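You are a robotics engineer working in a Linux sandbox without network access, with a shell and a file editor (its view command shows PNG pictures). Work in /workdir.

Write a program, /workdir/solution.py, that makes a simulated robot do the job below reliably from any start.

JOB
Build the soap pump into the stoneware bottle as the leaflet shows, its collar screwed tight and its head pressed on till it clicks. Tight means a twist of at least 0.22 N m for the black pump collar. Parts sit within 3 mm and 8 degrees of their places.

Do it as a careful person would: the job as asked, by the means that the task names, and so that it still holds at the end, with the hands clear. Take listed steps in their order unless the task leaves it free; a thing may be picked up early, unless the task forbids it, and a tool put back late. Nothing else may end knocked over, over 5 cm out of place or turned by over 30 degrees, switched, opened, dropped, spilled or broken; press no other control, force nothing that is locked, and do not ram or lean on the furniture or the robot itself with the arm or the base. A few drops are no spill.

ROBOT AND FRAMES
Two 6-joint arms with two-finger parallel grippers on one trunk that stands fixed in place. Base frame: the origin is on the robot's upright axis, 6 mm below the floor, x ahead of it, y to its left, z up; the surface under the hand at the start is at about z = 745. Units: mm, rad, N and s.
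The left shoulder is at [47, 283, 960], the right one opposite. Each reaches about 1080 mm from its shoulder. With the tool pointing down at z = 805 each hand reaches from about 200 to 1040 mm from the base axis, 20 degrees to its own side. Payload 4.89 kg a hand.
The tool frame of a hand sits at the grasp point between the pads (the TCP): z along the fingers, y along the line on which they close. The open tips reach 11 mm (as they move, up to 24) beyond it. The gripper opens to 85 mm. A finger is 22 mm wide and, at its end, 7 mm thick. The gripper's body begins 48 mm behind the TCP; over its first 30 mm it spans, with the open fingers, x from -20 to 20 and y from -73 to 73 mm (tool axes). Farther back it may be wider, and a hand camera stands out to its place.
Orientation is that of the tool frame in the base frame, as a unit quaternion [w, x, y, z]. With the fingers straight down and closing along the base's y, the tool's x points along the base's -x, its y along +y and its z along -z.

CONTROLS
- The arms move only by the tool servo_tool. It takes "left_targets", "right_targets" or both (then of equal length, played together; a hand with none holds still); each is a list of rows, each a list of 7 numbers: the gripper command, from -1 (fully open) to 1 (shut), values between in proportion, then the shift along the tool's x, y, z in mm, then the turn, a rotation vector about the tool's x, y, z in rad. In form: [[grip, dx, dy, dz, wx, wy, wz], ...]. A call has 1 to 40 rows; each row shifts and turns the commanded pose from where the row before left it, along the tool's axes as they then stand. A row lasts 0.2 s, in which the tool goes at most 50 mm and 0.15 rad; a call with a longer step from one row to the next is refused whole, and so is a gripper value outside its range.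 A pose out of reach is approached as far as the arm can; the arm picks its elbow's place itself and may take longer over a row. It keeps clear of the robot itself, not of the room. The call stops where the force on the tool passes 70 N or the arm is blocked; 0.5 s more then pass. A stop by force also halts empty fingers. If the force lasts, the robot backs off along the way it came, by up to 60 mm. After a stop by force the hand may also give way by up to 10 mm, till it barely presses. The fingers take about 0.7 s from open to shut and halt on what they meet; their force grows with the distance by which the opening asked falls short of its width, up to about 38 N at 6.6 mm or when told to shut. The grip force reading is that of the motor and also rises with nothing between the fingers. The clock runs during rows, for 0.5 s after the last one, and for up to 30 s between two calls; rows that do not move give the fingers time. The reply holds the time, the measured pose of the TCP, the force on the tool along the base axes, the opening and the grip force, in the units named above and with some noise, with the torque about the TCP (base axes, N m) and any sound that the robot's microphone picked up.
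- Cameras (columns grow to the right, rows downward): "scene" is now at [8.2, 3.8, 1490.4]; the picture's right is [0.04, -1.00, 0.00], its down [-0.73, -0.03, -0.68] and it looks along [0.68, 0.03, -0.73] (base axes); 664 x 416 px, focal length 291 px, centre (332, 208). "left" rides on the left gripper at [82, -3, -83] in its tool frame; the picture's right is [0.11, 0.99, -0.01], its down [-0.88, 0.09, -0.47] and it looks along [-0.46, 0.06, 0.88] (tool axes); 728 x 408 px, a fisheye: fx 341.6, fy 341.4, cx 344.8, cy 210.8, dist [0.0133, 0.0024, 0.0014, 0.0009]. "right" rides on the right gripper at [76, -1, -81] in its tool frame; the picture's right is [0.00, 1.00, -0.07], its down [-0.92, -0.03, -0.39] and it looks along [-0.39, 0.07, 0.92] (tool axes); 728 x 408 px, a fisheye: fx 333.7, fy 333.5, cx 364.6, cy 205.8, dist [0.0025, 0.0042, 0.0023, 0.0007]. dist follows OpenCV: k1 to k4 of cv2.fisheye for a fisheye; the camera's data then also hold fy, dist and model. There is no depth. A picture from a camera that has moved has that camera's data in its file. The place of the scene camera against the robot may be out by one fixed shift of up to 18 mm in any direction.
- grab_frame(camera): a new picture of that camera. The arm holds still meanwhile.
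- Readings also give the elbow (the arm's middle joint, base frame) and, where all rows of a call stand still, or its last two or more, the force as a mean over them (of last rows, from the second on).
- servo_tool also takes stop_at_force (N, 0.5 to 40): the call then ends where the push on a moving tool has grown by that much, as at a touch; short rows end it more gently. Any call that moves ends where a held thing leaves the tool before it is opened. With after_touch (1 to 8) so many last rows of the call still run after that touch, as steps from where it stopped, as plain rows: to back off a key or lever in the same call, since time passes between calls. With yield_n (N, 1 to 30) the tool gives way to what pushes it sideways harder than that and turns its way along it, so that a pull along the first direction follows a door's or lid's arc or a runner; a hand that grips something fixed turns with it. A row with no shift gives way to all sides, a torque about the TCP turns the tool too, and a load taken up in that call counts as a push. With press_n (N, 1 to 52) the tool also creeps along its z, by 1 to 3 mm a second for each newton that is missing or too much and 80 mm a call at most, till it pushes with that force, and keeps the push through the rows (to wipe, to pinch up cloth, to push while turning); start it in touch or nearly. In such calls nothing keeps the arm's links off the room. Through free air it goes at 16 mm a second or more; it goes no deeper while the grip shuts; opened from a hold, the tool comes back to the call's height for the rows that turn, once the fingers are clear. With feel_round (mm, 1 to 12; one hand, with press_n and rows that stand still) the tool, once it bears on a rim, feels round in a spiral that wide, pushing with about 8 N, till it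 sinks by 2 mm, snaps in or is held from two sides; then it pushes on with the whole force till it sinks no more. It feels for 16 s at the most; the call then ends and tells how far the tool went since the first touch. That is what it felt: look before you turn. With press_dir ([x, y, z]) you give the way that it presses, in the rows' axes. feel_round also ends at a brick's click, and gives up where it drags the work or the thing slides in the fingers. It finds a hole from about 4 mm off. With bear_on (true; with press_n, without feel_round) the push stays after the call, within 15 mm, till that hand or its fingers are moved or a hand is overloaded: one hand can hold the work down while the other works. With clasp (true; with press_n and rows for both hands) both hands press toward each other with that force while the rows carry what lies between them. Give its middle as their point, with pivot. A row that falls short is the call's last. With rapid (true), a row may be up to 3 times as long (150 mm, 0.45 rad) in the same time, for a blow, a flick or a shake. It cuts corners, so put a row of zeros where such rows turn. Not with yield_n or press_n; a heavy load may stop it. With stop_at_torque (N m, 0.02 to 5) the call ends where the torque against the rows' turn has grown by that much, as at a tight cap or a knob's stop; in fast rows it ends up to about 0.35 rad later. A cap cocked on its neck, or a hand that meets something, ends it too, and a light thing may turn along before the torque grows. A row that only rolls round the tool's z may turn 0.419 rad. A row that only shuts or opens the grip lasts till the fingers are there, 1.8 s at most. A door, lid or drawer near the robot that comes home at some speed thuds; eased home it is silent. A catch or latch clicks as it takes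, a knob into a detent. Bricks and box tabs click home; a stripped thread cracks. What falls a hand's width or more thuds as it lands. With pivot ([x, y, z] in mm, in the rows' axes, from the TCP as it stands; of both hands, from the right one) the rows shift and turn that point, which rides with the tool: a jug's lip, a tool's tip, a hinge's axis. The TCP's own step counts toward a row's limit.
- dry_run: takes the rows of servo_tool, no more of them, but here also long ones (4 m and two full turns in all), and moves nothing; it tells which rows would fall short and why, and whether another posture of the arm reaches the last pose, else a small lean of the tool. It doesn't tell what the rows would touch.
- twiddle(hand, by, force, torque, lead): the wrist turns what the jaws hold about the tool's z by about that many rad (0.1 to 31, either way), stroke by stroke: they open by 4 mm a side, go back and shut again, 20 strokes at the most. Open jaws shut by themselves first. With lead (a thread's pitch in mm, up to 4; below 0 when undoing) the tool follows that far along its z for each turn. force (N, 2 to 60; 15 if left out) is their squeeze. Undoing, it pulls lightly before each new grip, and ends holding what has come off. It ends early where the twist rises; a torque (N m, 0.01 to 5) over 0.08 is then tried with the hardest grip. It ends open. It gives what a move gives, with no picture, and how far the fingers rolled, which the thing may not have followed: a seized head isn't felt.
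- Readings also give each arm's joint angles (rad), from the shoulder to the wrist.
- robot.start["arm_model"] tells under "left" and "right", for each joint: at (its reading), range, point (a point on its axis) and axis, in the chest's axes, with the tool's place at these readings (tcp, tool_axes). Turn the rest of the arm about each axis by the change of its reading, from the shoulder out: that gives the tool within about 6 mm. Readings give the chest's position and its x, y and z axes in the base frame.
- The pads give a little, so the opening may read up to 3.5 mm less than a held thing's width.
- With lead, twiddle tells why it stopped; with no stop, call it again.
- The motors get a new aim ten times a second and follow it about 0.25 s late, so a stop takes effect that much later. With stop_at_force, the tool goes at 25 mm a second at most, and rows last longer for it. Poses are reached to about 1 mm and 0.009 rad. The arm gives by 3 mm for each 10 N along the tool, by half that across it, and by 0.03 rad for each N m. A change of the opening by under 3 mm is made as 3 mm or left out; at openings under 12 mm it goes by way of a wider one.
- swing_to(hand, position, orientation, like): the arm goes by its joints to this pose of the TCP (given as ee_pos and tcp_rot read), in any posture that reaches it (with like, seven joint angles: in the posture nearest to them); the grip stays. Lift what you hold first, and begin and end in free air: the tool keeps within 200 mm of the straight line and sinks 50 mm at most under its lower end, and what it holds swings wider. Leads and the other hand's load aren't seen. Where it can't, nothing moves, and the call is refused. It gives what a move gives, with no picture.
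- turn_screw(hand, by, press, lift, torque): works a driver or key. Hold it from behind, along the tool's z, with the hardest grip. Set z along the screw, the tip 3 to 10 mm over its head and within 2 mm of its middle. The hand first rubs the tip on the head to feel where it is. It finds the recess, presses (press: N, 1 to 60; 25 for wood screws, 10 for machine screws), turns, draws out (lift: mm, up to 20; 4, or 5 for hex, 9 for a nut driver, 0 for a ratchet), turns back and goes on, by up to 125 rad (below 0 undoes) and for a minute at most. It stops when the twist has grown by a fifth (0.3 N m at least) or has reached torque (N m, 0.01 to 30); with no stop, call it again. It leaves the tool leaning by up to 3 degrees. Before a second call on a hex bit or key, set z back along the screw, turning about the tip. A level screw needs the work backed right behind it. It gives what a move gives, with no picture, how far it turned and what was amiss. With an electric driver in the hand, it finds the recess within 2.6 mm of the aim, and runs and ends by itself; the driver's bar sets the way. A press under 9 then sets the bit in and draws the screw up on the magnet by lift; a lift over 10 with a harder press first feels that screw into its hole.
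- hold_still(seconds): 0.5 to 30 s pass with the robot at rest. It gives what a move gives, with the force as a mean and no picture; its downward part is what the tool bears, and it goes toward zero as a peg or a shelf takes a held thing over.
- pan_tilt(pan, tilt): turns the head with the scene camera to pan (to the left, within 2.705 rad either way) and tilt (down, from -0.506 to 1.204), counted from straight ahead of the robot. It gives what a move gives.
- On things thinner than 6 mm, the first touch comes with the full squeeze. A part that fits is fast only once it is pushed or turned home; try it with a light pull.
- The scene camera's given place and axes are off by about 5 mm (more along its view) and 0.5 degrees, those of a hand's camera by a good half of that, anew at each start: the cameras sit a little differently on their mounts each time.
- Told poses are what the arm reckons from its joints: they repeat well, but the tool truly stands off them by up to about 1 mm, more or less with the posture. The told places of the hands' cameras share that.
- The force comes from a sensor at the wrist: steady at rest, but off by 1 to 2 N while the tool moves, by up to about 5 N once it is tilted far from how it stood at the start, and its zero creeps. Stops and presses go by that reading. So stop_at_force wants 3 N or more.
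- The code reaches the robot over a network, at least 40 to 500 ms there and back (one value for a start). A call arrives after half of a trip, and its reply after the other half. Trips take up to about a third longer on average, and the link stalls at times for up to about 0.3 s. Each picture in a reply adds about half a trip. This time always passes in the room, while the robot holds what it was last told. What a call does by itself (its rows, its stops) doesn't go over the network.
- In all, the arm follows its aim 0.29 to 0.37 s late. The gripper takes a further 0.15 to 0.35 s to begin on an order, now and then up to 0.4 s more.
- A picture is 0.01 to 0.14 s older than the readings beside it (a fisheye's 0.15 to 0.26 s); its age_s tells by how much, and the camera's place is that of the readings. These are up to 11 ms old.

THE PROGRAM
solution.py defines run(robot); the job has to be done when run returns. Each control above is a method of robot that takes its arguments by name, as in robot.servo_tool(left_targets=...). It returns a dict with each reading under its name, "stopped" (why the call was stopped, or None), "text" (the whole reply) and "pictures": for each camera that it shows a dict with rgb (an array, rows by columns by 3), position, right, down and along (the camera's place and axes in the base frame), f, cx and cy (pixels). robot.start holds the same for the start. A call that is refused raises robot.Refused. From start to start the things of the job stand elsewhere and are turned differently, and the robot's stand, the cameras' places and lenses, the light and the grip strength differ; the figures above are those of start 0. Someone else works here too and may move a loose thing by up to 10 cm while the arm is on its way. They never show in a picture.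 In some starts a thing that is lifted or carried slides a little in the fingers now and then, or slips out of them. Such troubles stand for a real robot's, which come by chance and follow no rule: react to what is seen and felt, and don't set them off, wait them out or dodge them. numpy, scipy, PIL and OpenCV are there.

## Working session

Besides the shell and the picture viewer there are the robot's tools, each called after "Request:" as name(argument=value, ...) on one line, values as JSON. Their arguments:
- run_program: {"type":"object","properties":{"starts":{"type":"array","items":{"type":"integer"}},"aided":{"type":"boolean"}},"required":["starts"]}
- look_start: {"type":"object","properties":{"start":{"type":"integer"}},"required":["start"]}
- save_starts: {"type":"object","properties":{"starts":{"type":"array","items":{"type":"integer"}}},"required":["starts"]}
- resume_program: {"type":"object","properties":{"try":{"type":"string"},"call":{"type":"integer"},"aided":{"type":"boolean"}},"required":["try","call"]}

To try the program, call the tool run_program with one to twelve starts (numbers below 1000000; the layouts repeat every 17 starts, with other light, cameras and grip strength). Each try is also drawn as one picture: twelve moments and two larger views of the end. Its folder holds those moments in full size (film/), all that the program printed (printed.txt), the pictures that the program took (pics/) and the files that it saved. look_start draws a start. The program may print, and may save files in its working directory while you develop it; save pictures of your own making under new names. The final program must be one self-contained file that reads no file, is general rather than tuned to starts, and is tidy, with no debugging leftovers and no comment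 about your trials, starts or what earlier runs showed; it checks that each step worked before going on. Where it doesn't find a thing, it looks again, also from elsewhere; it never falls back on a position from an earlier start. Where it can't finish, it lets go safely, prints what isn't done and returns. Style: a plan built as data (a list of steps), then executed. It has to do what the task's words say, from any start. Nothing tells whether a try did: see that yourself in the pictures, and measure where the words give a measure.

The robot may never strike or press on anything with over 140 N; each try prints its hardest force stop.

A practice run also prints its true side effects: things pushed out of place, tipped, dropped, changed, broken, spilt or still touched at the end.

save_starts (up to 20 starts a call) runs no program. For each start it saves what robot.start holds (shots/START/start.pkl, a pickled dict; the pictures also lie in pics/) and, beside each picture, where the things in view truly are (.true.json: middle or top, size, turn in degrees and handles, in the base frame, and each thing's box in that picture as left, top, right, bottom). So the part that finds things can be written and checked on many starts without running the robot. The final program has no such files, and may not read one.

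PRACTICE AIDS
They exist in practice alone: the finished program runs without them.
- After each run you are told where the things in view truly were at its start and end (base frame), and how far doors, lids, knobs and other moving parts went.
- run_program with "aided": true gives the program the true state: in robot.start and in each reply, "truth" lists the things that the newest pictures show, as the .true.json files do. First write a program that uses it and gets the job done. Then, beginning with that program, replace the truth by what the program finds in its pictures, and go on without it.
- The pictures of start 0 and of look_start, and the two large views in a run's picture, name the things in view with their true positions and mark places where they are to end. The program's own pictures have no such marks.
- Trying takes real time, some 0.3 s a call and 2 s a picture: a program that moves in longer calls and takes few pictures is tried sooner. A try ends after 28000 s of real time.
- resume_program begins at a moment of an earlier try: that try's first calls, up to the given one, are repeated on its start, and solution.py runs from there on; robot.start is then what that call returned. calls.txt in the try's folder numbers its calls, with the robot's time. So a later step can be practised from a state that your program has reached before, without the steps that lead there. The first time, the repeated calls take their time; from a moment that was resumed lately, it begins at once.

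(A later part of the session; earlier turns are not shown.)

```bash
cd /workdir && ls && wc -l src/*.py && cat mk.sh && cat src/a_*.py src/b_*.py
```

```text
dev
mk.sh
old
pics
runs
shots
solution.py
src
start0
  142 src/a_geometry.py
  188 src/b_shapes.py
  278 src/c_sight.py
  187 src/d_arm.py
  171 src/e_room.py
  272 src/f_find.py
  161 src/g_ways.py
  444 src/h_steps.py
   53 src/i_plan.py
 1896 total
#!/bin/bash
cd /workdir
if [ "$1" = final ]; then cat src/*.py > solution.py; else cat src/*.py dev/wrap.py $1 > solution.py; fi
python -c "import solution" && wc -l solution.py
"""Build the soap pump into the stoneware bottle, as its leaflet shows.

Units are mm, rad and N, and places are in the base frame unless said otherwise.
"""
import re
from copy import copy
from dataclasses import dataclass, replace
from functools import cached_property, lru_cache
from itertools import islice, product

import cv2
import numpy as np
from numpy.lib.stride_tricks import sliding_window_view
from scipy.spatial.transform import Rotation

# ---------------------------------------------------------------- geometry

X, Y, Z = np.eye(3)
DEG = np.pi / 180


def norm(v):
    return np.linalg.norm(v, axis=-1)


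def dot(a, b):
    return (a * b).sum(-1)


def unit(v):
    v = np.asarray(v, float)
    return v / np.maximum(norm(v), 1e-12)[..., None]


def turn(vector):
    """The rotation matrix of a rotation vector."""
    return cv2.Rodrigues(np.asarray(vector, float))[0]


def turn_vector(matrix):
    return Rotation.from_matrix(matrix).as_rotvec()


def angle_between(a, b):
    return np.arctan2(norm(np.cross(a, b)), np.dot(a, b))


def turn_onto(a, b):
    """The least rotation that takes direction a to direction b."""
    return turn(unit(np.cross(a, b)) * angle_between(a, b))


def wrap(angle):
    return (angle + np.pi) % (2 * np.pi) - np.pi


def azimuth(v):
    return np.arctan2(v[1], v[0])


def heading(angle):
    return np.stack([np.cos(angle), np.sin(angle), np.zeros_like(angle)], -1)


def axes_from(z, x):
    """Axes with the given z, and with their x as near to the given one as it can be."""
    z = unit(z)
    y = np.cross(z, x)
    if norm(y) < 1e-6:
        y = np.cross(z, np.eye(3)[np.argmin(abs(z))])
    y = unit(y)
    return np.column_stack([np.cross(y, z), y, z])


def lattice(*axes):
    """All points with these coordinates, as a list."""
    return np.stack(np.meshgrid(*axes, indexing='ij'), -1).reshape(-1, len(axes)).astype(float)


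def span(reach, step):
    count = int(reach / step)
    return np.arange(-count, count + 1) * step


class Pose:
    """A place p with axes R (as columns)."""

    def __init__(self, p=(0, 0, 0), R=np.eye(3)):
        self.p, self.R = np.array(p, float), np.array(R, float)
        self.x, self.y, self.z = self.R.T

    def __matmul__(self, other):
        return Pose(self.outward(other.p), self.R @ other.R)

    def inverse(self):
        return Pose(-self.p @ self.R, self.R.T)

    def outward(self, points):
        return np.asarray(points) @ self.R.T + self.p

    def inward(self, points):
        return (np.asarray(points) - self.p) @ self.R

    def shifted(self, by):
        return Pose(self.p + by, self.R)

    def nudged(self, change):
        """Shifted by change[:3] and turned by change[3:], both in its own axes."""
        return self @ Pose(change[:3], turn(change[3:]))


def spun(pose, centre, rotation):
    """The pose turned about a point."""
    return Pose(centre + rotation @ (pose.p - centre), rotation @ pose.R)


@dataclass
class Block:
    """A box whose upright edges are rounded; with the full radius it is a cylinder."""
    pose: Pose
    half: tuple
    radius: float = 0.0

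    def distance(self, points):
        q = abs(self.pose.inward(points)) - self.half
        a, b, up = q[..., 0] + self.radius, q[..., 1] + self.radius, q[..., 2]
        side = np.hypot(a.clip(0), b.clip(0)) + np.maximum(a, b).clip(max=0) - self.radius
        return np.hypot(side.clip(0), up.clip(0)) + np.maximum(side, up).clip(max=0)


def gap_to(blocks, points):
    return min(block.distance(points).min() for block in blocks)


def box(pose, low, high):
    return Block(pose @ Pose(np.add(low, high) / 2), np.subtract(high, low) / 2)


def cylinder(pose, low, high, radius):
    return Block(pose @ Pose(Z * (low + high) / 2), (radius, radius, (high - low) / 2), radius)


# ---------------------------------------------------------------- shapes

class Mesh:
    """A surface of quads. Each loft is a closed run of rings: up the outside, down the inside."""

    def __init__(self, *lofts):
        self.lofts = lofts
        edges, faces = [], []
        for a in lofts:
            b, d = np.roll(a, -1, 1), np.roll(a, -1, 0)
            c = np.roll(b, -1, 0)
            normal, middle = unit(np.cross(c - a, d - b).round(6)), (a + b + c + d) / 4
            faces += [np.stack(corners, 2).reshape(-1, 3, 3) for corners in ((a, b, c), (a, c, d))]
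            for end, axis in ((b, 0), (d, 1)):
                beside = np.roll(normal, 1, axis)
                convex = (dot(middle - (a + end) / 2, beside) < -1e-6) & (norm(normal) > 0.5)
                edges.append(np.stack([a, end, normal, beside], 2)[convex & (norm(end - a) > 1e-6)])
        self.starts, self.ends, self.left, self.right = np.vstack(edges).transpose(1, 0, 2)
        self.sharp = dot(self.left, self.right) < np.cos(50 * DEG)
        faces = np.vstack(faces)
        self.faces = faces[norm(np.cross(faces[:, 1] - faces[:, 0], faces[:, 2] - faces[:, 0])) > 1e-6]
        self.middle = (self.starts.min(0) + self.starts.max(0)) / 2
        self.radius = norm(self.starts - self.middle).max()

    def squashed(self, share):
        return Mesh(*(loft * (1, share, 1) for loft in self.lofts))

    def edges_from(self, eye, spacing):
        """Points spread over the edges that face the eye: where they are, the way of their edge,
        the way out of the body, and whether they lie on its outline."""
        facing = [dot(eye - self.starts, side) > 0 for side in (self.left, self.right)]
        outline = facing[0] != facing[1]
        chosen = np.flatnonzero(outline | facing[0] & self.sharp)
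        lengths = norm(unit(self.starts[chosen] - eye) - unit(self.ends[chosen] - eye))
        marks = np.cumsum([0, *lengths])
        place = np.interp(np.arange(spacing / 2, marks[-1], spacing), marks, np.arange(len(marks)))
        i = chosen[place.astype(int)]
        along = self.ends[i] - self.starts[i]
        return self.starts[i] + along * (place % 1)[:, None], unit(along), self.left[i] + self.right[i], outline[i]

    def hides(self, eye, points, slack=1.5):
        """Which points lie behind the body, by more than the slack, as seen from the eye."""
        rays, hidden = points - eye, np.zeros(len(points), bool)
        near = norm(np.cross(unit(rays), self.middle - eye)) < self.radius
        if near.any():
            corners = (self.faces - eye).astype(np.float32)
            duals = np.cross(np.roll(corners, -1, 1), np.roll(corners, -2, 1))
            volumes = dot(duals[:, 0], corners[:, 0])
            duals = duals[volumes < -1] / volumes[volumes < -1, None, None]
            rays = (rays - slack * unit(rays))[near].T.astype(np.float32)
            a, b, c = (duals[:, k] @ rays for k in range(3))
            hidden[near] = ((a >= 0) & (b >= 0) & (c >= 0) & (a + b + c > 1)).any(0)
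        return hidden


def circle(count):
    return heading((np.arange(count) + 0.5) * 2 * np.pi / count)


def turned_loft(profile, count=32):
    """Rings of (height, radius), or squares of (height, half width, radius of the corners)."""
    ring = circle(count)
    return np.array([ring * p[-1] + np.sign(ring) * (p[1] - p[-1]) + Z * p[0] for p in profile])


def box_loft(low, high):
    cube = np.sign(turned_loft(((-1, 0), (-1, 1), (1, 1), (1, 0)), 4))
    return np.add(low, (cube + 1) / 2 * np.subtract(high, low))


def tube_loft(path, radius):
    path = np.array(path, float)
    rings = [p + radius * circle(12) @ axes_from(way, Y).T for p, way in zip(path, np.gradient(path, axis=0))]
    return np.array([0 * rings[0] + path[0], *rings, 0 * rings[0] + path[-1]])


# A part's frame sits in the middle of its foot, with z up its axis as it is built in, and x
# toward its label or nozzle. The board's sits in the middle of its top, with x toward the leaflet.
# Sizes are nominal: their common scale is measured on the board.

BOARD_HALF, BOARD_THICKNESS = np.array([150.0, 320.0]), 9.0
PEGS = ((-85, 190, 5.5, 14), (10, 200, 9.8, 56), (10, 110, 5, 10), (10, -110, 12.8, 8), (-85, -200, 4.7, 12.3))
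NOZZLE, NOZZLE_RADIUS = ((13, 0, 18.7), (37.5, 0, 18), (47, 0, 12.8)), 3.4
LABEL = ((28.75, -16.3, 35.8), (28.95, 16.3, 80.1))
PROFILES = {      # up the outside, then down the inside
    'bottle': (((0, 26.8, 10.5), (2.4, 28.8, 12.5), (110, 28.8, 12.5), (112.9, 28.2, 12.8), (116.8, 17.8),
                (121, 17.8), (124, 18.3), (136.7, 18.3), (137.8, 17.6)),
               ((137.8, 14.4), (136.8, 13.4), (110, 13.4), (110, 0), (0, 0))),
    'seal': (((0, 13.2), (7, 13.2), (7, 18), (9.8, 18)), ((9.8, 11.5), (0, 11.7))),
    'chamber': (((0, 3.1), (71.6, 3.1), (82, 11.1), (124, 11.1), (124, 17), (127, 17), (127, 12.4), (135, 12.4)),
                ((135, 9.3), (95, 9), (95, 0), (0, 0))),
    'ball': (tuple((5.5 - 5.5 * np.cos(a), 5.5 * np.sin(a)) for a in np.linspace(0, np.pi, 15)), ()),
    'spring': (((0, 8.2), (28, 8.2)), ((28, 0), (0, 0))),
    'piston': (((0, 8.3), (13, 8.3), (13, 5.3), (57.5, 5.3)), ((57.5, 2.7), (13, 2.7), (13, 0), (0, 0))),
    'collar': (((0, 22.1), (20, 22.1), (21, 21.1), (21, 16), (29.2, 16), (30.2, 14.7)),
               ((30.2, 6.2), (20, 6.2), (20, 19.5), (0, 19.5))),
    'sleeve': (((0, 9.9), (0.6, 10.5), (15.8, 10.5)), ((15.8, 6.05), (0, 6.05))),
    'head': (((0, 8.5), (14.9, 8.5), (14.9, 14.7), (22.4, 14.7), (24, 13.8)), ((24, 0), (14, 0), (14, 5.6), (0, 5.6))),
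}


class Shape:
    """A part's form at its true size: as a mesh to see it, as blocks and points to keep clear."""

    def __init__(self, name, scale):
        outside, inside = ([np.array(p, float) * scale for p in run] for run in PROFILES[name])
        lofts = [turned_loft(outside + inside)]
        self.height = outside[-1][0]
        self.blocks = [Block(Pose(Z * (a[0] + b[0]) / 2), (wide[1], wide[1], (b[0] - a[0]) / 2), wide[-1])
                       for a, b in zip(outside, outside[1:]) if b[0] > a[0]
                       for wide in [a if a[1] > b[1] else b]]
        if name == 'ball':
            self.blocks = [cylinder(Pose(), 0, self.height, self.height / 2)]
        if name == 'head':
            lofts.append(tube_loft(NOZZLE, NOZZLE_RADIUS) * scale)
            bends = np.array(NOZZLE) * scale
            self.blocks += [cylinder(Pose(a, axes_from(b - a, Y)), 0, norm(b - a), NOZZLE_RADIUS * scale)
                            for a, b in zip(bends, bends[1:])]
        if name == 'bottle':
            lofts.append(box_loft(*LABEL) * scale)
        rings = turned_loft(outside, 16)
        runs = [np.linspace(a, b, int((b - a)[0, 2] / 10) + 2) for a, b in zip(rings, rings[1:])]
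        self.points = np.unique(np.vstack([run.reshape(-1, 3) for run in runs + lofts[1:]]), axis=0)
        self.mesh = Mesh(*lofts)


@dataclass(frozen=True)
class Grip:
    """A place by which a part can be taken: across a round stretch, or from end to end."""
    height: float
    width: float
    ahead: float = 0            # a stretch that lies ahead of the axis runs along x
    end_to_end: bool = False


@dataclass(frozen=True)
class Part:
    """How a part looks, how it is held and where it goes. Lengths are nominal, angles in degrees."""
    tint: str
    rests: tuple                # the tilts at which it can lie on a flat top, the handiest first
    bulk: float                 # how far up it its bulk is
    grips: tuple                # where it can be taken; it is set in by the first
    depth: float = 0            # how far the finger tips reach past that place
    onto: str = None            # the part with whose top it is lined up
    seat: float = 0             # its foot's height over the bottle's, once it is home
    let_go: tuple = ()          # the least and the most of that height at which it is let go
    push: float = 0             # the force with which it is set in
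    lean: float = 20            # how far the hand may lean from its axis for that
    entries: tuple = (0,)       # how far up it are the places that have to find the opening
    soft: bool = False          # it squashes in the grip
    faced: bool = False         # it has a front, which has to face the right way
    snug: bool = False          # once home, it has no play on the bottle
    sunk: bool = False          # it ends inside the chamber

    @property
    def width(self):
        return self.grips[0].width

    @property
    def shiny(self):
        """It mirrors the room, so that its edges are too faint to be measured from one side."""
        return self.tint == 'steel'


PARTS = {
    'bottle': Part('green', (0,), bulk=60, grips=(Grip(60, 57.6),), faced=True),
    'seal': Part('red', (0, 180), bulk=6, grips=(Grip(8.4, 36), Grip(1, 26.4)), depth=5,
                 onto='bottle', seat=130.8, let_go=(133, 143), push=5, lean=6, soft=True, snug=True),
    'chamber': Part('white', (83.6,), bulk=114,
                    grips=(Grip(125.5, 33.6), Grip(108, 22.2), Grip(90, 22.2), Grip(58, 6.2)), depth=5,
                    onto='seal', seat=16.6, let_go=(30, 48), push=15, lean=90, entries=(0, 72), snug=True),
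    'ball': Part('steel', (0,), bulk=5.5, grips=(Grip(5.5, 11),), depth=3.4,
                 onto='chamber', seat=96.2, let_go=(146, 153), push=4, lean=12, sunk=True),
    'spring': Part('steel', (0, 90), bulk=14, grips=(Grip(22, 16.4), Grip(14, 28, end_to_end=True)), depth=5,
                   onto='chamber', seat=102.5, let_go=(137, 145), push=6, sunk=True),
    'piston': Part('blue', (0, 94), bulk=24,
                   grips=(Grip(48, 10.7), Grip(6.5, 16.6), Grip(28.7, 57.5, end_to_end=True)), depth=9,
                   onto='chamber', seat=131, let_go=(129, 146), push=12),
    'collar': Part('black', (0, 90, 180), bulk=14, grips=(Grip(14, 44.6),), depth=7,
                   onto='piston', seat=125.7, let_go=(130, 137), push=10, snug=True),
    'sleeve': Part('yellow', (0, 90), bulk=8, grips=(Grip(11, 21), Grip(7.9, 15.8, end_to_end=True)), depth=5,
                   onto='piston', seat=155.7, let_go=(154, 170), push=8),
    'head': Part('black', (0, 67, -67, 180), bulk=17,
                 grips=(Grip(19, 29.8), Grip(6, 17), Grip(18.3, 6.8, ahead=28)), depth=6,
                 onto='piston', seat=172.8, let_go=(172, 185), push=18, faced=True),
}
```

```bash
cd /workdir && cat src/c_*.py src/d_*.py
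```

```text
# ---------------------------------------------------------------- pictures, and fitting shapes to them

def blur(image, sigma):
    return cv2.GaussianBlur(image, (0, 0), sigma)


def sample(image, pixels):
    """The image's values at these (column, row) places; zero outside of it."""
    flat = np.asarray(pixels, np.float32).reshape(1, -1, 2)
    values = [cv2.remap(image, flat[:, i:i + 32000], None, cv2.INTER_LINEAR)[0]
              for i in range(0, flat.shape[1], 32000)]
    return np.concatenate(values or [[]]).reshape(np.shape(pixels)[:-1] + image.shape[2:])


def ramp(value, low, high):
    return np.clip((value - low) / (high - low), 0, 1)


NO_GIVE = (0,) * 7
FLAT_GIVE = (2, 2, 0.02, 0, 0, 0.2, 0)
FREE_GIVE = (2, 2, 2, 0.2, 0.2, 0.2, 0)
STAND_GIVE = (2, 2, 0.3, 0, 0, 0.2, 0)
HELD_GIVE = (0.5, 0.5, 0.5, 0.02, 0.02, 0.02, 0)
SWAY_GIVE = (0.5, 0.5, 0, 0, 0, 0.05, 0)
PLAY_GIVE = (0.5, 0.5, 0.5, 0, 0, 0.05, 0)
UPWARD_GIVE = (0, 0, 1, 0, 0, 0, 0)


@dataclass(eq=False)
class Body:
    """A mesh at a place. A fit may shift and turn it (base axes) and resize it by about its give."""
    mesh: Mesh
    pose: Pose
    give: tuple = NO_GIVE
    tint: str = None
    size: float = 1.0
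    riders: tuple = ()        # bodies that are fitted along with it, as one piece

    @property
    def middle(self):
        return self.pose.outward(self.mesh.middle * self.size)

    def hides(self, eye, points):
        return self.mesh.hides(self.pose.inward(eye) / self.size, self.pose.inward(points) / self.size)

    def nudge(self, change):
        middle, rotation = self.middle, turn(change[3:6])
        for piece in (self, *self.riders):
            piece.pose = spun(piece.pose, middle, rotation).shifted(change[:3])
        self.size *= 1 + change[6]


def told_pose(picture):
    axes = np.column_stack([picture[k] for k in ('right', 'down', 'along')])
    return Pose(picture['position'], Rotation.from_matrix(axes).as_matrix())


class Camera:
    """Where a camera sits on what carries it: as the robot tells it, and as it is found to."""
    give = (4, 4, 4, 0.3 * DEG, 0.3 * DEG, 0.3 * DEG, 0)

    def __init__(self, carrier, picture):
        self.told_mount = self.mount = carrier.inverse() @ told_pose(picture)

    def nudge(self, change):
        self.mount = self.mount.nudged(change[:6])


class View:
    """A picture, with the place that it was taken from and the bodies that may block it."""
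    give = (0.5, 0.5, 0.5, 0, 0, 0, 0)

    def __init__(self, picture, camera, blockers=()):
        self.camera, self.blockers = camera, list(blockers)
        self.carrier = told_pose(picture) @ camera.told_mount.inverse()
        self.focal = np.array([picture['f'], picture.get('fy', picture['f'])])
        self.centre = np.array([picture['cx'], picture['cy']])
        self.bulge = [*picture['dist'][::-1], 1] if picture.get('model') == 'fisheye' else None
        self.rgb = blur(np.asarray(picture['rgb'], np.float32), 0.7)
        self.grey = np.median(self.rgb[::8, ::8], (0, 1)) + 1
        self.tints = {}

    @property
    def pose(self):
        return self.carrier @ self.camera.mount

    def nudge(self, change):
        self.carrier = self.carrier.shifted(change[:3])

    def unblocked(self):
        view = copy(self)
        view.blockers = []
        return view

    def project(self, points):
        v = self.pose.inward(points)
        if self.bulge is None:
            return self.centre + self.focal * v[..., :2] / v[..., 2:].clip(1)
        off = norm(v[..., :2]).clip(1e-9)
        angle = np.arctan2(off, v[..., 2])
        return self.centre + self.focal * v[..., :2] * (angle * np.polyval(self.bulge, angle.clip(0, 1.3) ** 2) / off)[..., None]

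    def frames(self, pixels):
        inside = (pixels > 3) & (pixels < np.array(self.rgb.shape[1::-1]) - 4)
        return inside.all(-1) & (norm((pixels - self.centre) / self.focal) < (1.0 if self.bulge else 9))

    def shows(self, points, bodies=()):
        """Which points are in the picture and not hidden by the hands or these bodies."""
        seen, eye = self.frames(self.project(points)), self.pose.p
        for body in [*self.blockers, *bodies]:
            seen[seen] = ~body.hides(eye, points[seen])
        return seen

    def pixel_size(self, point):
        return norm(point - self.pose.p) / self.focal[0]

    def balance(self, points):
        """Take the colour of these points as plain grey."""
        seen = points[self.shows(points)]
        if len(seen) > 20:
            self.grey = np.median(sample(self.rgb, self.project(seen)), 0) + 1
            self.tints.clear()

    @cached_property
    def grain(self):
        """For each pixel, its edge's direction (as cosine and sine of twice the angle) times its clarity."""
        gx, gy = (cv2.Sobel(self.rgb, -1, *way, scale=1 / 8) for way in ((1, 0), (0, 1)))
        xx, xy, yy = (blur((a * b).mean(2), 0.8) for a, b in ((gx, gx), (gx, gy), (gy, gy)))
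        return np.dstack([xx - yy, 2 * xy]) / (xx + yy + faint_slope(self.rgb) ** 2)[..., None]

    def tint(self, name):
        """For each pixel, from 0 to 1, how much it looks like a thing of this tint."""
        if name not in self.tints:
            self.tints[name] = tint_of(name, self.rgb / self.grey).astype(np.float32)
        return self.tints[name]


def surroundings(light, width):
    return cv2.medianBlur((light * 70).clip(0, 255).astype(np.uint8), width).astype(np.float32) / 70


def tint_of(name, rgb):
    """The colours are given as multiples of the board's."""
    light = rgb.mean(2)
    if name == 'black':         # black plastic looks warmer than a shadow does
        warmth = np.log((rgb[..., 0] + 0.03) / (rgb[..., 1] + 0.03)).clip(-0.3, 0.25)
        return ramp(np.log(light + 0.03) - 2 * warmth, -0.65, -1.35)
    if name == 'dark':
        return ramp(np.log(light + 0.05), 0.3, -1.0)
    if name == 'white':
        return ramp(light / surroundings(light, 81).clip(0.7, 1.4), 1.05, 1.4)
    if name == 'steel':
        ground = surroundings(light, 11)
        return ramp(blur(abs(light - ground) / (ground + 0.3), 1.5), 0.03, 0.1)
    red, green, blue = np.log(rgb + 0.12).transpose(2, 0, 1)
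    if name == 'red':
        return ramp(red - green, 0.3, 0.6)
    if name == 'yellow':
        return ramp(np.minimum(red, green) - blue, 0.35, 0.7)
    if name == 'blue':
        return ramp(blue - red, 0.25, 0.55)
    return ramp(np.minimum(green - red + 0.02, green - blue), 0.02, 0.08)


def faint_slope(rgb):
    """The change of colour per pixel that only just counts as an edge."""
    return 1.5 + 0.025 * rgb.mean(-1)


class Trace:
    """Points on the edges of a body that a view should show; the density counts those per radius."""

    def __init__(self, view, body, others=(), density=20):
        eye = body.pose.inward(view.pose.p) / body.size
        spacing = max(1.5, body.mesh.radius / view.pixel_size(body.middle) / density)
        points, along, out, outline = body.mesh.edges_from(eye, spacing / view.focal[0])
        along, out = along @ body.pose.R.T, out @ body.pose.R.T
        places = body.pose.outward(points * body.size)
        own = ~body.hides(view.pose.p, places)
        seen = own.copy()
        seen[own] = view.shows(places[own], [b for b in others if b is not body])
        self.view, self.body, self.share = view, body, seen.sum() / max(1, own.sum())
        self.points, self.outline, places = points[seen], outline[seen], places[seen]
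        self.pixels = view.project(places)
        self.tangents = unit(view.project(places + 0.1 * along[seen]) - self.pixels)
        normals = self.tangents[:, ::-1] * (1, -1)
        self.normals = normals * np.sign(dot(normals, view.project(places + 0.1 * out[seen]) - self.pixels))[:, None]

    def places(self):
        return self.body.pose.outward(self.points * self.body.size)

    def rates(self, body):
        """How many pixels outward the points move with each nudge of their body, the view and its camera."""
        view, places = self.view, self.places()
        way = np.stack([dot(view.project(places + a / 2) - view.project(places - a / 2), self.normals)
                        for a in (X, Y, Z)], 1)
        eye, none = view.pose, np.zeros((len(places), 4))
        return {body: np.c_[way, np.cross(places - body.middle, way), dot(places - body.pose.p, way)],
                view: -np.c_[way, none],
                view.camera: -np.c_[way @ eye.R, np.cross(places - eye.p, way) @ eye.R, none[:, 0]]}

    def score_map(self, reach):
        """How well the picture agrees, summed over the points, for each shift in whole pixels."""
        def windows(image, pixels):
            pad = [(reach + 8,) * 2] * 2 + [(0, 0)] * (image.ndim - 2)
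            u, v = np.rint(pixels).astype(int).T + 8
            return sliding_window_view(np.pad(image, pad), (2 * reach + 1,) * 2, (0, 1))[v, u]

        nx, ny = self.normals.T.astype(np.float32)
        scores = np.einsum('nkij,kn->ij', windows(self.view.grain, self.pixels), np.array([nx * nx - ny * ny, 2 * nx * ny]))
        if self.body.tint:
            pixels, normals = self.pixels[self.outline], self.normals[self.outline]
            inner, outer = (windows(self.view.tint(self.body.tint), pixels + k * normals).sum(0) for k in (-2, 2))
            scores = (scores + inner - outer) / 2
        return scores

    def edges(self, spread):
        """For each point: how many pixels outward the picture's edge lies, and how sure that is."""
        pixels = self.view.project(self.places())
        steps = span(2.5 * spread + 2, 0.5)
        line = pixels[:, None] + steps[:, None] * self.normals[:, None]
        colours = sum(sample(self.view.rgb, line + k * self.tangents[:, None]) for k in (-1, 0, 1)) / 3
        slope = norm(np.gradient(colours, 0.5, axis=1)) / np.sqrt(3)
        before, here, after = slope[:, :-2], slope[:, 1:-1], slope[:, 2:]
        offsets = steps[1:-1] + 0.25 * (after - before) / (2 * here - before - after).clip(1e-6)
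        weights = (here > before) * (here >= after) * here ** 2 / (here ** 2 + (2 * faint_slope(colours[:, 1:-1])) ** 2)
        weights *= here / slope.max(1, keepdims=True).clip(1e-6)
        if self.body.tint:
            inner, outer = (sample(self.view.tint(self.body.tint), line[:, 1:-1] + k * self.normals[:, None]) for k in (-2, 2))
            weights *= np.where(self.outline[:, None], (0.15 + inner - 0.6 * outer).clip(0.05, 1), 0.6)
        weights *= np.exp(-0.5 * (offsets.clip(-99, 99) / spread) ** 2)
        total = weights.sum(1)
        return dot(weights, offsets) / total.clip(1e-9), total / (total + 0.15)


def match(body, views, shifts, others=()):
    """For each shift of the body, from about 0 to 1, how well the views show it there."""
    total, count = np.zeros(len(shifts)), 0.0
    for view in views:
        trace = Trace(view, body, others)
        if trace.share > 0.15:
            moves = view.project(body.middle + shifts) - view.project(body.middle)
            reach = min(int(abs(moves).max()) + 2, 60)
            total += sample(trace.score_map(reach), moves + reach) * trace.share / len(trace.points)
            count += trace.share
    return total / max(count, 0.4)


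def fit(sightings, others=(), spreads=(3, 2, 1.3, 0.9), loose=()):
    """Move the bodies till their edges lie on those in the pictures. The sightings are pairs of a
    view and a body; loose views and cameras move too. Returns how well the edges are borne out."""
    pieces = [(view, body, piece) for view, body in sightings for piece in (body, *body.riders)]
    things = list(dict.fromkeys([body for _, body, _ in pieces] + list(loose)))
    slot = {thing: slice(7 * i, 7 * i + 7) for i, thing in enumerate(things)}
    give = np.concatenate([thing.give for thing in things])
    moved = np.zeros(len(give))
    for spread in spreads:
        traces = [(body, Trace(view, piece, [*others, *(p for v, _, p in pieces if v is view)], density=40))
                  for view, body, piece in pieces]
        for _ in range(3):
            stiffness, pull, support = np.eye(len(give)), -moved, []
            for body, trace in traces:
                if len(trace.points):
                    offsets, weights = trace.edges(spread)
                    rows = np.zeros((len(offsets), len(give)))
                    for thing, rates in trace.rates(body).items():
                        if thing in slot:
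                            rows[:, slot[thing]] = rates * give[slot[thing]]
                    stiffness = stiffness + (rows.T * weights) @ rows
                    pull = pull + (rows.T * weights) @ offsets
                    support += list(weights)
            step = np.linalg.solve(stiffness, pull)
            moved += step
            for thing in things:
                thing.nudge((step * give)[slot[thing]])
    return sum(support) / max(len(support), 25)


# ---------------------------------------------------------------- the arms

FULL_OPENING = 85.0
PAD_HALF_WIDTH = 11.0


class Trouble(Exception):
    """A step did not work out."""


@dataclass
class Hold:
    """A part in a hand: its pose in the tool frame, the point of it that is pinched, and its width there."""
    name: str
    pose: Pose
    pinch: np.ndarray
    width: float


def tip_reach(opening):
    """How far the finger tips stand beyond the TCP: they swing on links of 57 mm."""
    return np.sqrt(57.2 ** 2 - (opening / 2 - 6.2) ** 2) - 32.6


def hand_boxes(opening):
    """Boxes (low corner, high corner) in the tool frame that hold the gripper and its camera."""
    tip, y = tip_reach(opening), opening / 2
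    finger = np.array([
        [(-PAD_HALF_WIDTH, y, tip - 38), (PAD_HALF_WIDTH, y + 7.5, tip)],
        [(-8, y + 7.5, tip - 38), (8, y + 13.5, tip - 6)],
        [(-19.5, y - 1, tip - 55), (19.5, y + 16, tip - 37)],
        [(-15, y + 16, tip - 62), (15, y + 34, tip - 42)],
        [(-20, min(y - 1, 30), -96), (20, 66 + opening / 12, tip - 55)]])
    mirrored = np.sort(finger * (1, -1, 1), axis=1)
    body = np.array([
        [(-20, -36, -100), (20, 36, -47)],
        [(-56, -19, -122), (-28, 19, -82)],
        [(36, -18, -128), (101, 18, -82)]])
    return np.vstack([finger, mirrored, body])


def box_points(box, spacing):
    """Points on the faces of a box."""
    counts = np.ceil((box[1] - box[0]) / spacing).astype(int) + 1
    grid = np.stack(np.meshgrid(*[np.linspace(0, 1, n) for n in counts]), -1).reshape(-1, 3)
    return box[0] + grid[((grid == 0) | (grid == 1)).any(1)] * (box[1] - box[0])


def hand_points(opening):
    return np.vstack([box_points(box, 6 if box[0, 2] > -30 else 14) for box in hand_boxes(opening)])


class Arm:
    """One arm: its readings, its reach and its moves."""

    def __init__(self, robot, side, last_seen):
        self.robot, self.side, self.last_seen = robot, side, last_seen
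        start = robot.start
        chest = Pose(start['chest position'], np.transpose(start['chest axes']))
        model = start['arm_model'][side]
        base, shoulder, _, elbow, wrist1, wrist2, _ = chest.outward(model['point'])
        across, flange_axis = chest.R @ model['axis'][1], chest.R @ model['axis'][6]
        tcp = chest.outward(model['tcp'])
        self.base = base
        self.offsets = [(q - base) @ across for q in (shoulder, elbow, wrist2)]
        self.upper = norm(np.cross(elbow - shoulder, across))
        self.fore = norm(np.cross(wrist1 - elbow, across))
        self.wrist = norm(np.cross(tcp - wrist2, flange_axis))
        self.tool = abs((tcp - wrist2) @ flange_axis)
        self.roll_limit = model['range'][6][1] - 0.1
        self.sign = np.sign(base[1])
        self.parking = self.rolled(np.array([520, 330 * self.sign - 70, 1080]), -Z, 0)
        self.load, self.clicked = None, False
        self.read(start)
        self.asked_opening = min(self.opening, FULL_OPENING)
        self.camera = Camera(self.pose, start['pictures'][side])

    def read(self, reply):
        w, x, y, z = reply[self.side + '_tcp_rot']
        self.pose = Pose(reply[self.side + '_ee_pos'], Rotation.from_quat([x, y, z, w]).as_matrix())
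        self.opening = reply[self.side + '_width']
        self.force = np.array(reply[self.side + '_ft_force'])
        self.torque = np.array(reply[self.side + '_wrist_torque'])
        self.clicked |= bool(re.search(r'heard:.*(snap|click)', reply['text']))
        if self.load:
            name = self.load.name
            self.last_seen[name] = (self.pose @ self.load.pose).outward(self.load.pinch)
            if self.opening < 3:
                self.load = None
                raise Trouble(f'the {name} has slipped out of the fingers')
        return reply

    # -- reach

    def wrist_axes(self, p, z):
        """For the TCP at p with the fingers along z: the elbow's axis, the middle wrist joint's."""
        out = p - self.tool * z - self.base
        swing = azimuth(out) - np.arcsin(np.clip(self.offsets[2] / norm(out[:2]), -1, 1))
        across = heading(swing + np.pi / 2)
        return across, unit(np.cross(z, across))

    def roll(self, pose):
        """How far the last joint is turned from its middle at this pose."""
        _, ahead = self.wrist_axes(pose.p, pose.z)
        return np.arctan2(ahead @ pose.y, -ahead @ pose.x)

    def rolled(self, p, z, roll):
        _, ahead = self.wrist_axes(p, z)
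        return Pose(p, axes_from(z, -ahead) @ turn(Z * roll))

    def links(self, pose):
        """Spheres (x, y, z, radius) that hold the arm at this pose; None if it can't get there."""
        across, ahead = self.wrist_axes(pose.p, pose.z)
        wrist3 = pose.p - self.tool * pose.z
        wrist2 = wrist3 - self.wrist * ahead
        stretch = wrist2 - self.offsets[2] * across - self.base
        length = norm(stretch)
        if not 220 < length < self.upper + self.fore - 8 or abs(across @ pose.z) > 0.88:
            return None
        bend = np.arccos((self.upper ** 2 + length ** 2 - self.fore ** 2) / (2 * self.upper * length))
        elbow = self.base + turn(-bend * across) @ stretch * self.upper / length
        inner, outer = self.offsets[0] * across, self.offsets[1] * across
        wrist1 = self.base + stretch + outer
        capsules = [(pose.p - 125 * pose.z, wrist3 - 25 * pose.z, 41),
                    (wrist3, wrist2 - 25 * ahead, 47),
                    (wrist2, wrist1 - 25 * unit(inner), 48),
                    (wrist1, elbow + outer, 50),
                    (elbow + outer, elbow + inner, 72),
                    (elbow + inner, self.base + inner, 65)]
        return np.array([(*c, r) for a, b, r in capsules
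                         for c in np.linspace(a, b, int(norm(b - a) / (0.7 * r)) + 2)])

    def reaches(self, pose):
        return self.links(pose) is not None and abs(self.roll(pose)) < self.roll_limit

    def between(self, a, b, step, turn_step):
        """Poses from a (left out) to b that keep the last joint within its range."""
        roll_a, roll_b = self.roll(a), self.roll(b)
        lean = unit(np.cross(a.z, b.z)) * angle_between(a.z, b.z)
        count = max(1, int(np.ceil(norm(b.p - a.p) / step)))
        while True:
            poses = [self.rolled(a.p + t * (b.p - a.p), turn(t * lean) @ a.z, roll_a + t * (roll_b - roll_a))
                     for t in np.linspace(0, 1, count + 1)]
            most = max(norm(turn_vector(u.R.T @ v.R)) for u, v in zip(poses, poses[1:]))
            if most <= turn_step:
                return poses[1:]
            count = int(count * most / turn_step) + 1

    # -- moves

    def rest(self):
        self.read(self.robot.hold_still(seconds=0.5))

    def servo(self, steps, **options):
        """Play rows of shifts and turns. Returns whether they ran without a stop."""
        grip = 1 - 2 * self.asked_opening / FULL_OPENING
        rows = [[float(v) for v in (grip, *step)] for step in steps]
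        stopped = self.read(self.robot.servo_tool(**{self.side + '_targets': rows}, **options))['stopped']
        if stopped and self.load:
            self.rest()
        return not stopped

    def follow(self, waypoints, step=35.0, turn_step=0.14, **options):
        """Go through the waypoints. Returns whether the arm got there without a stop."""
        poses = [self.pose]
        for waypoint in waypoints:
            poses += self.between(poses[-1], waypoint, step, turn_step)
        changes = [a.inverse() @ b for a, b in zip(poses, poses[1:])]
        steps = [(*c.p, *turn_vector(c.R)) for c in changes]
        return all(self.servo(steps[i:i + 40], **options) for i in range(0, len(steps), 40))

    def feel(self, goal, force=5.0, step=1.5):
        """Go slowly toward the goal until a touch. Returns whether the arm got there."""
        return self.follow([goal], step=step, turn_step=0.05, stop_at_force=force)

    def back_off(self, way, distance):
        """Go this far along a way, or as far as the arm reaches."""
        goals = (self.pose.shifted(way * d) for d in np.arange(distance, 0, -5.0))
        goal = next(filter(self.reaches, goals), self.pose)
        if not any(self.follow([goal], step=8) for _ in range(2)):      # leaving a touch may end the first call
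            raise Trouble(f'the {self.side} hand is held back')

    def set_jaws(self, opening):
        self.asked_opening = float(np.clip(opening, 0, FULL_OPENING))
        if abs(self.opening - self.asked_opening) > 1:
            self.servo(np.zeros((3, 6)))
```

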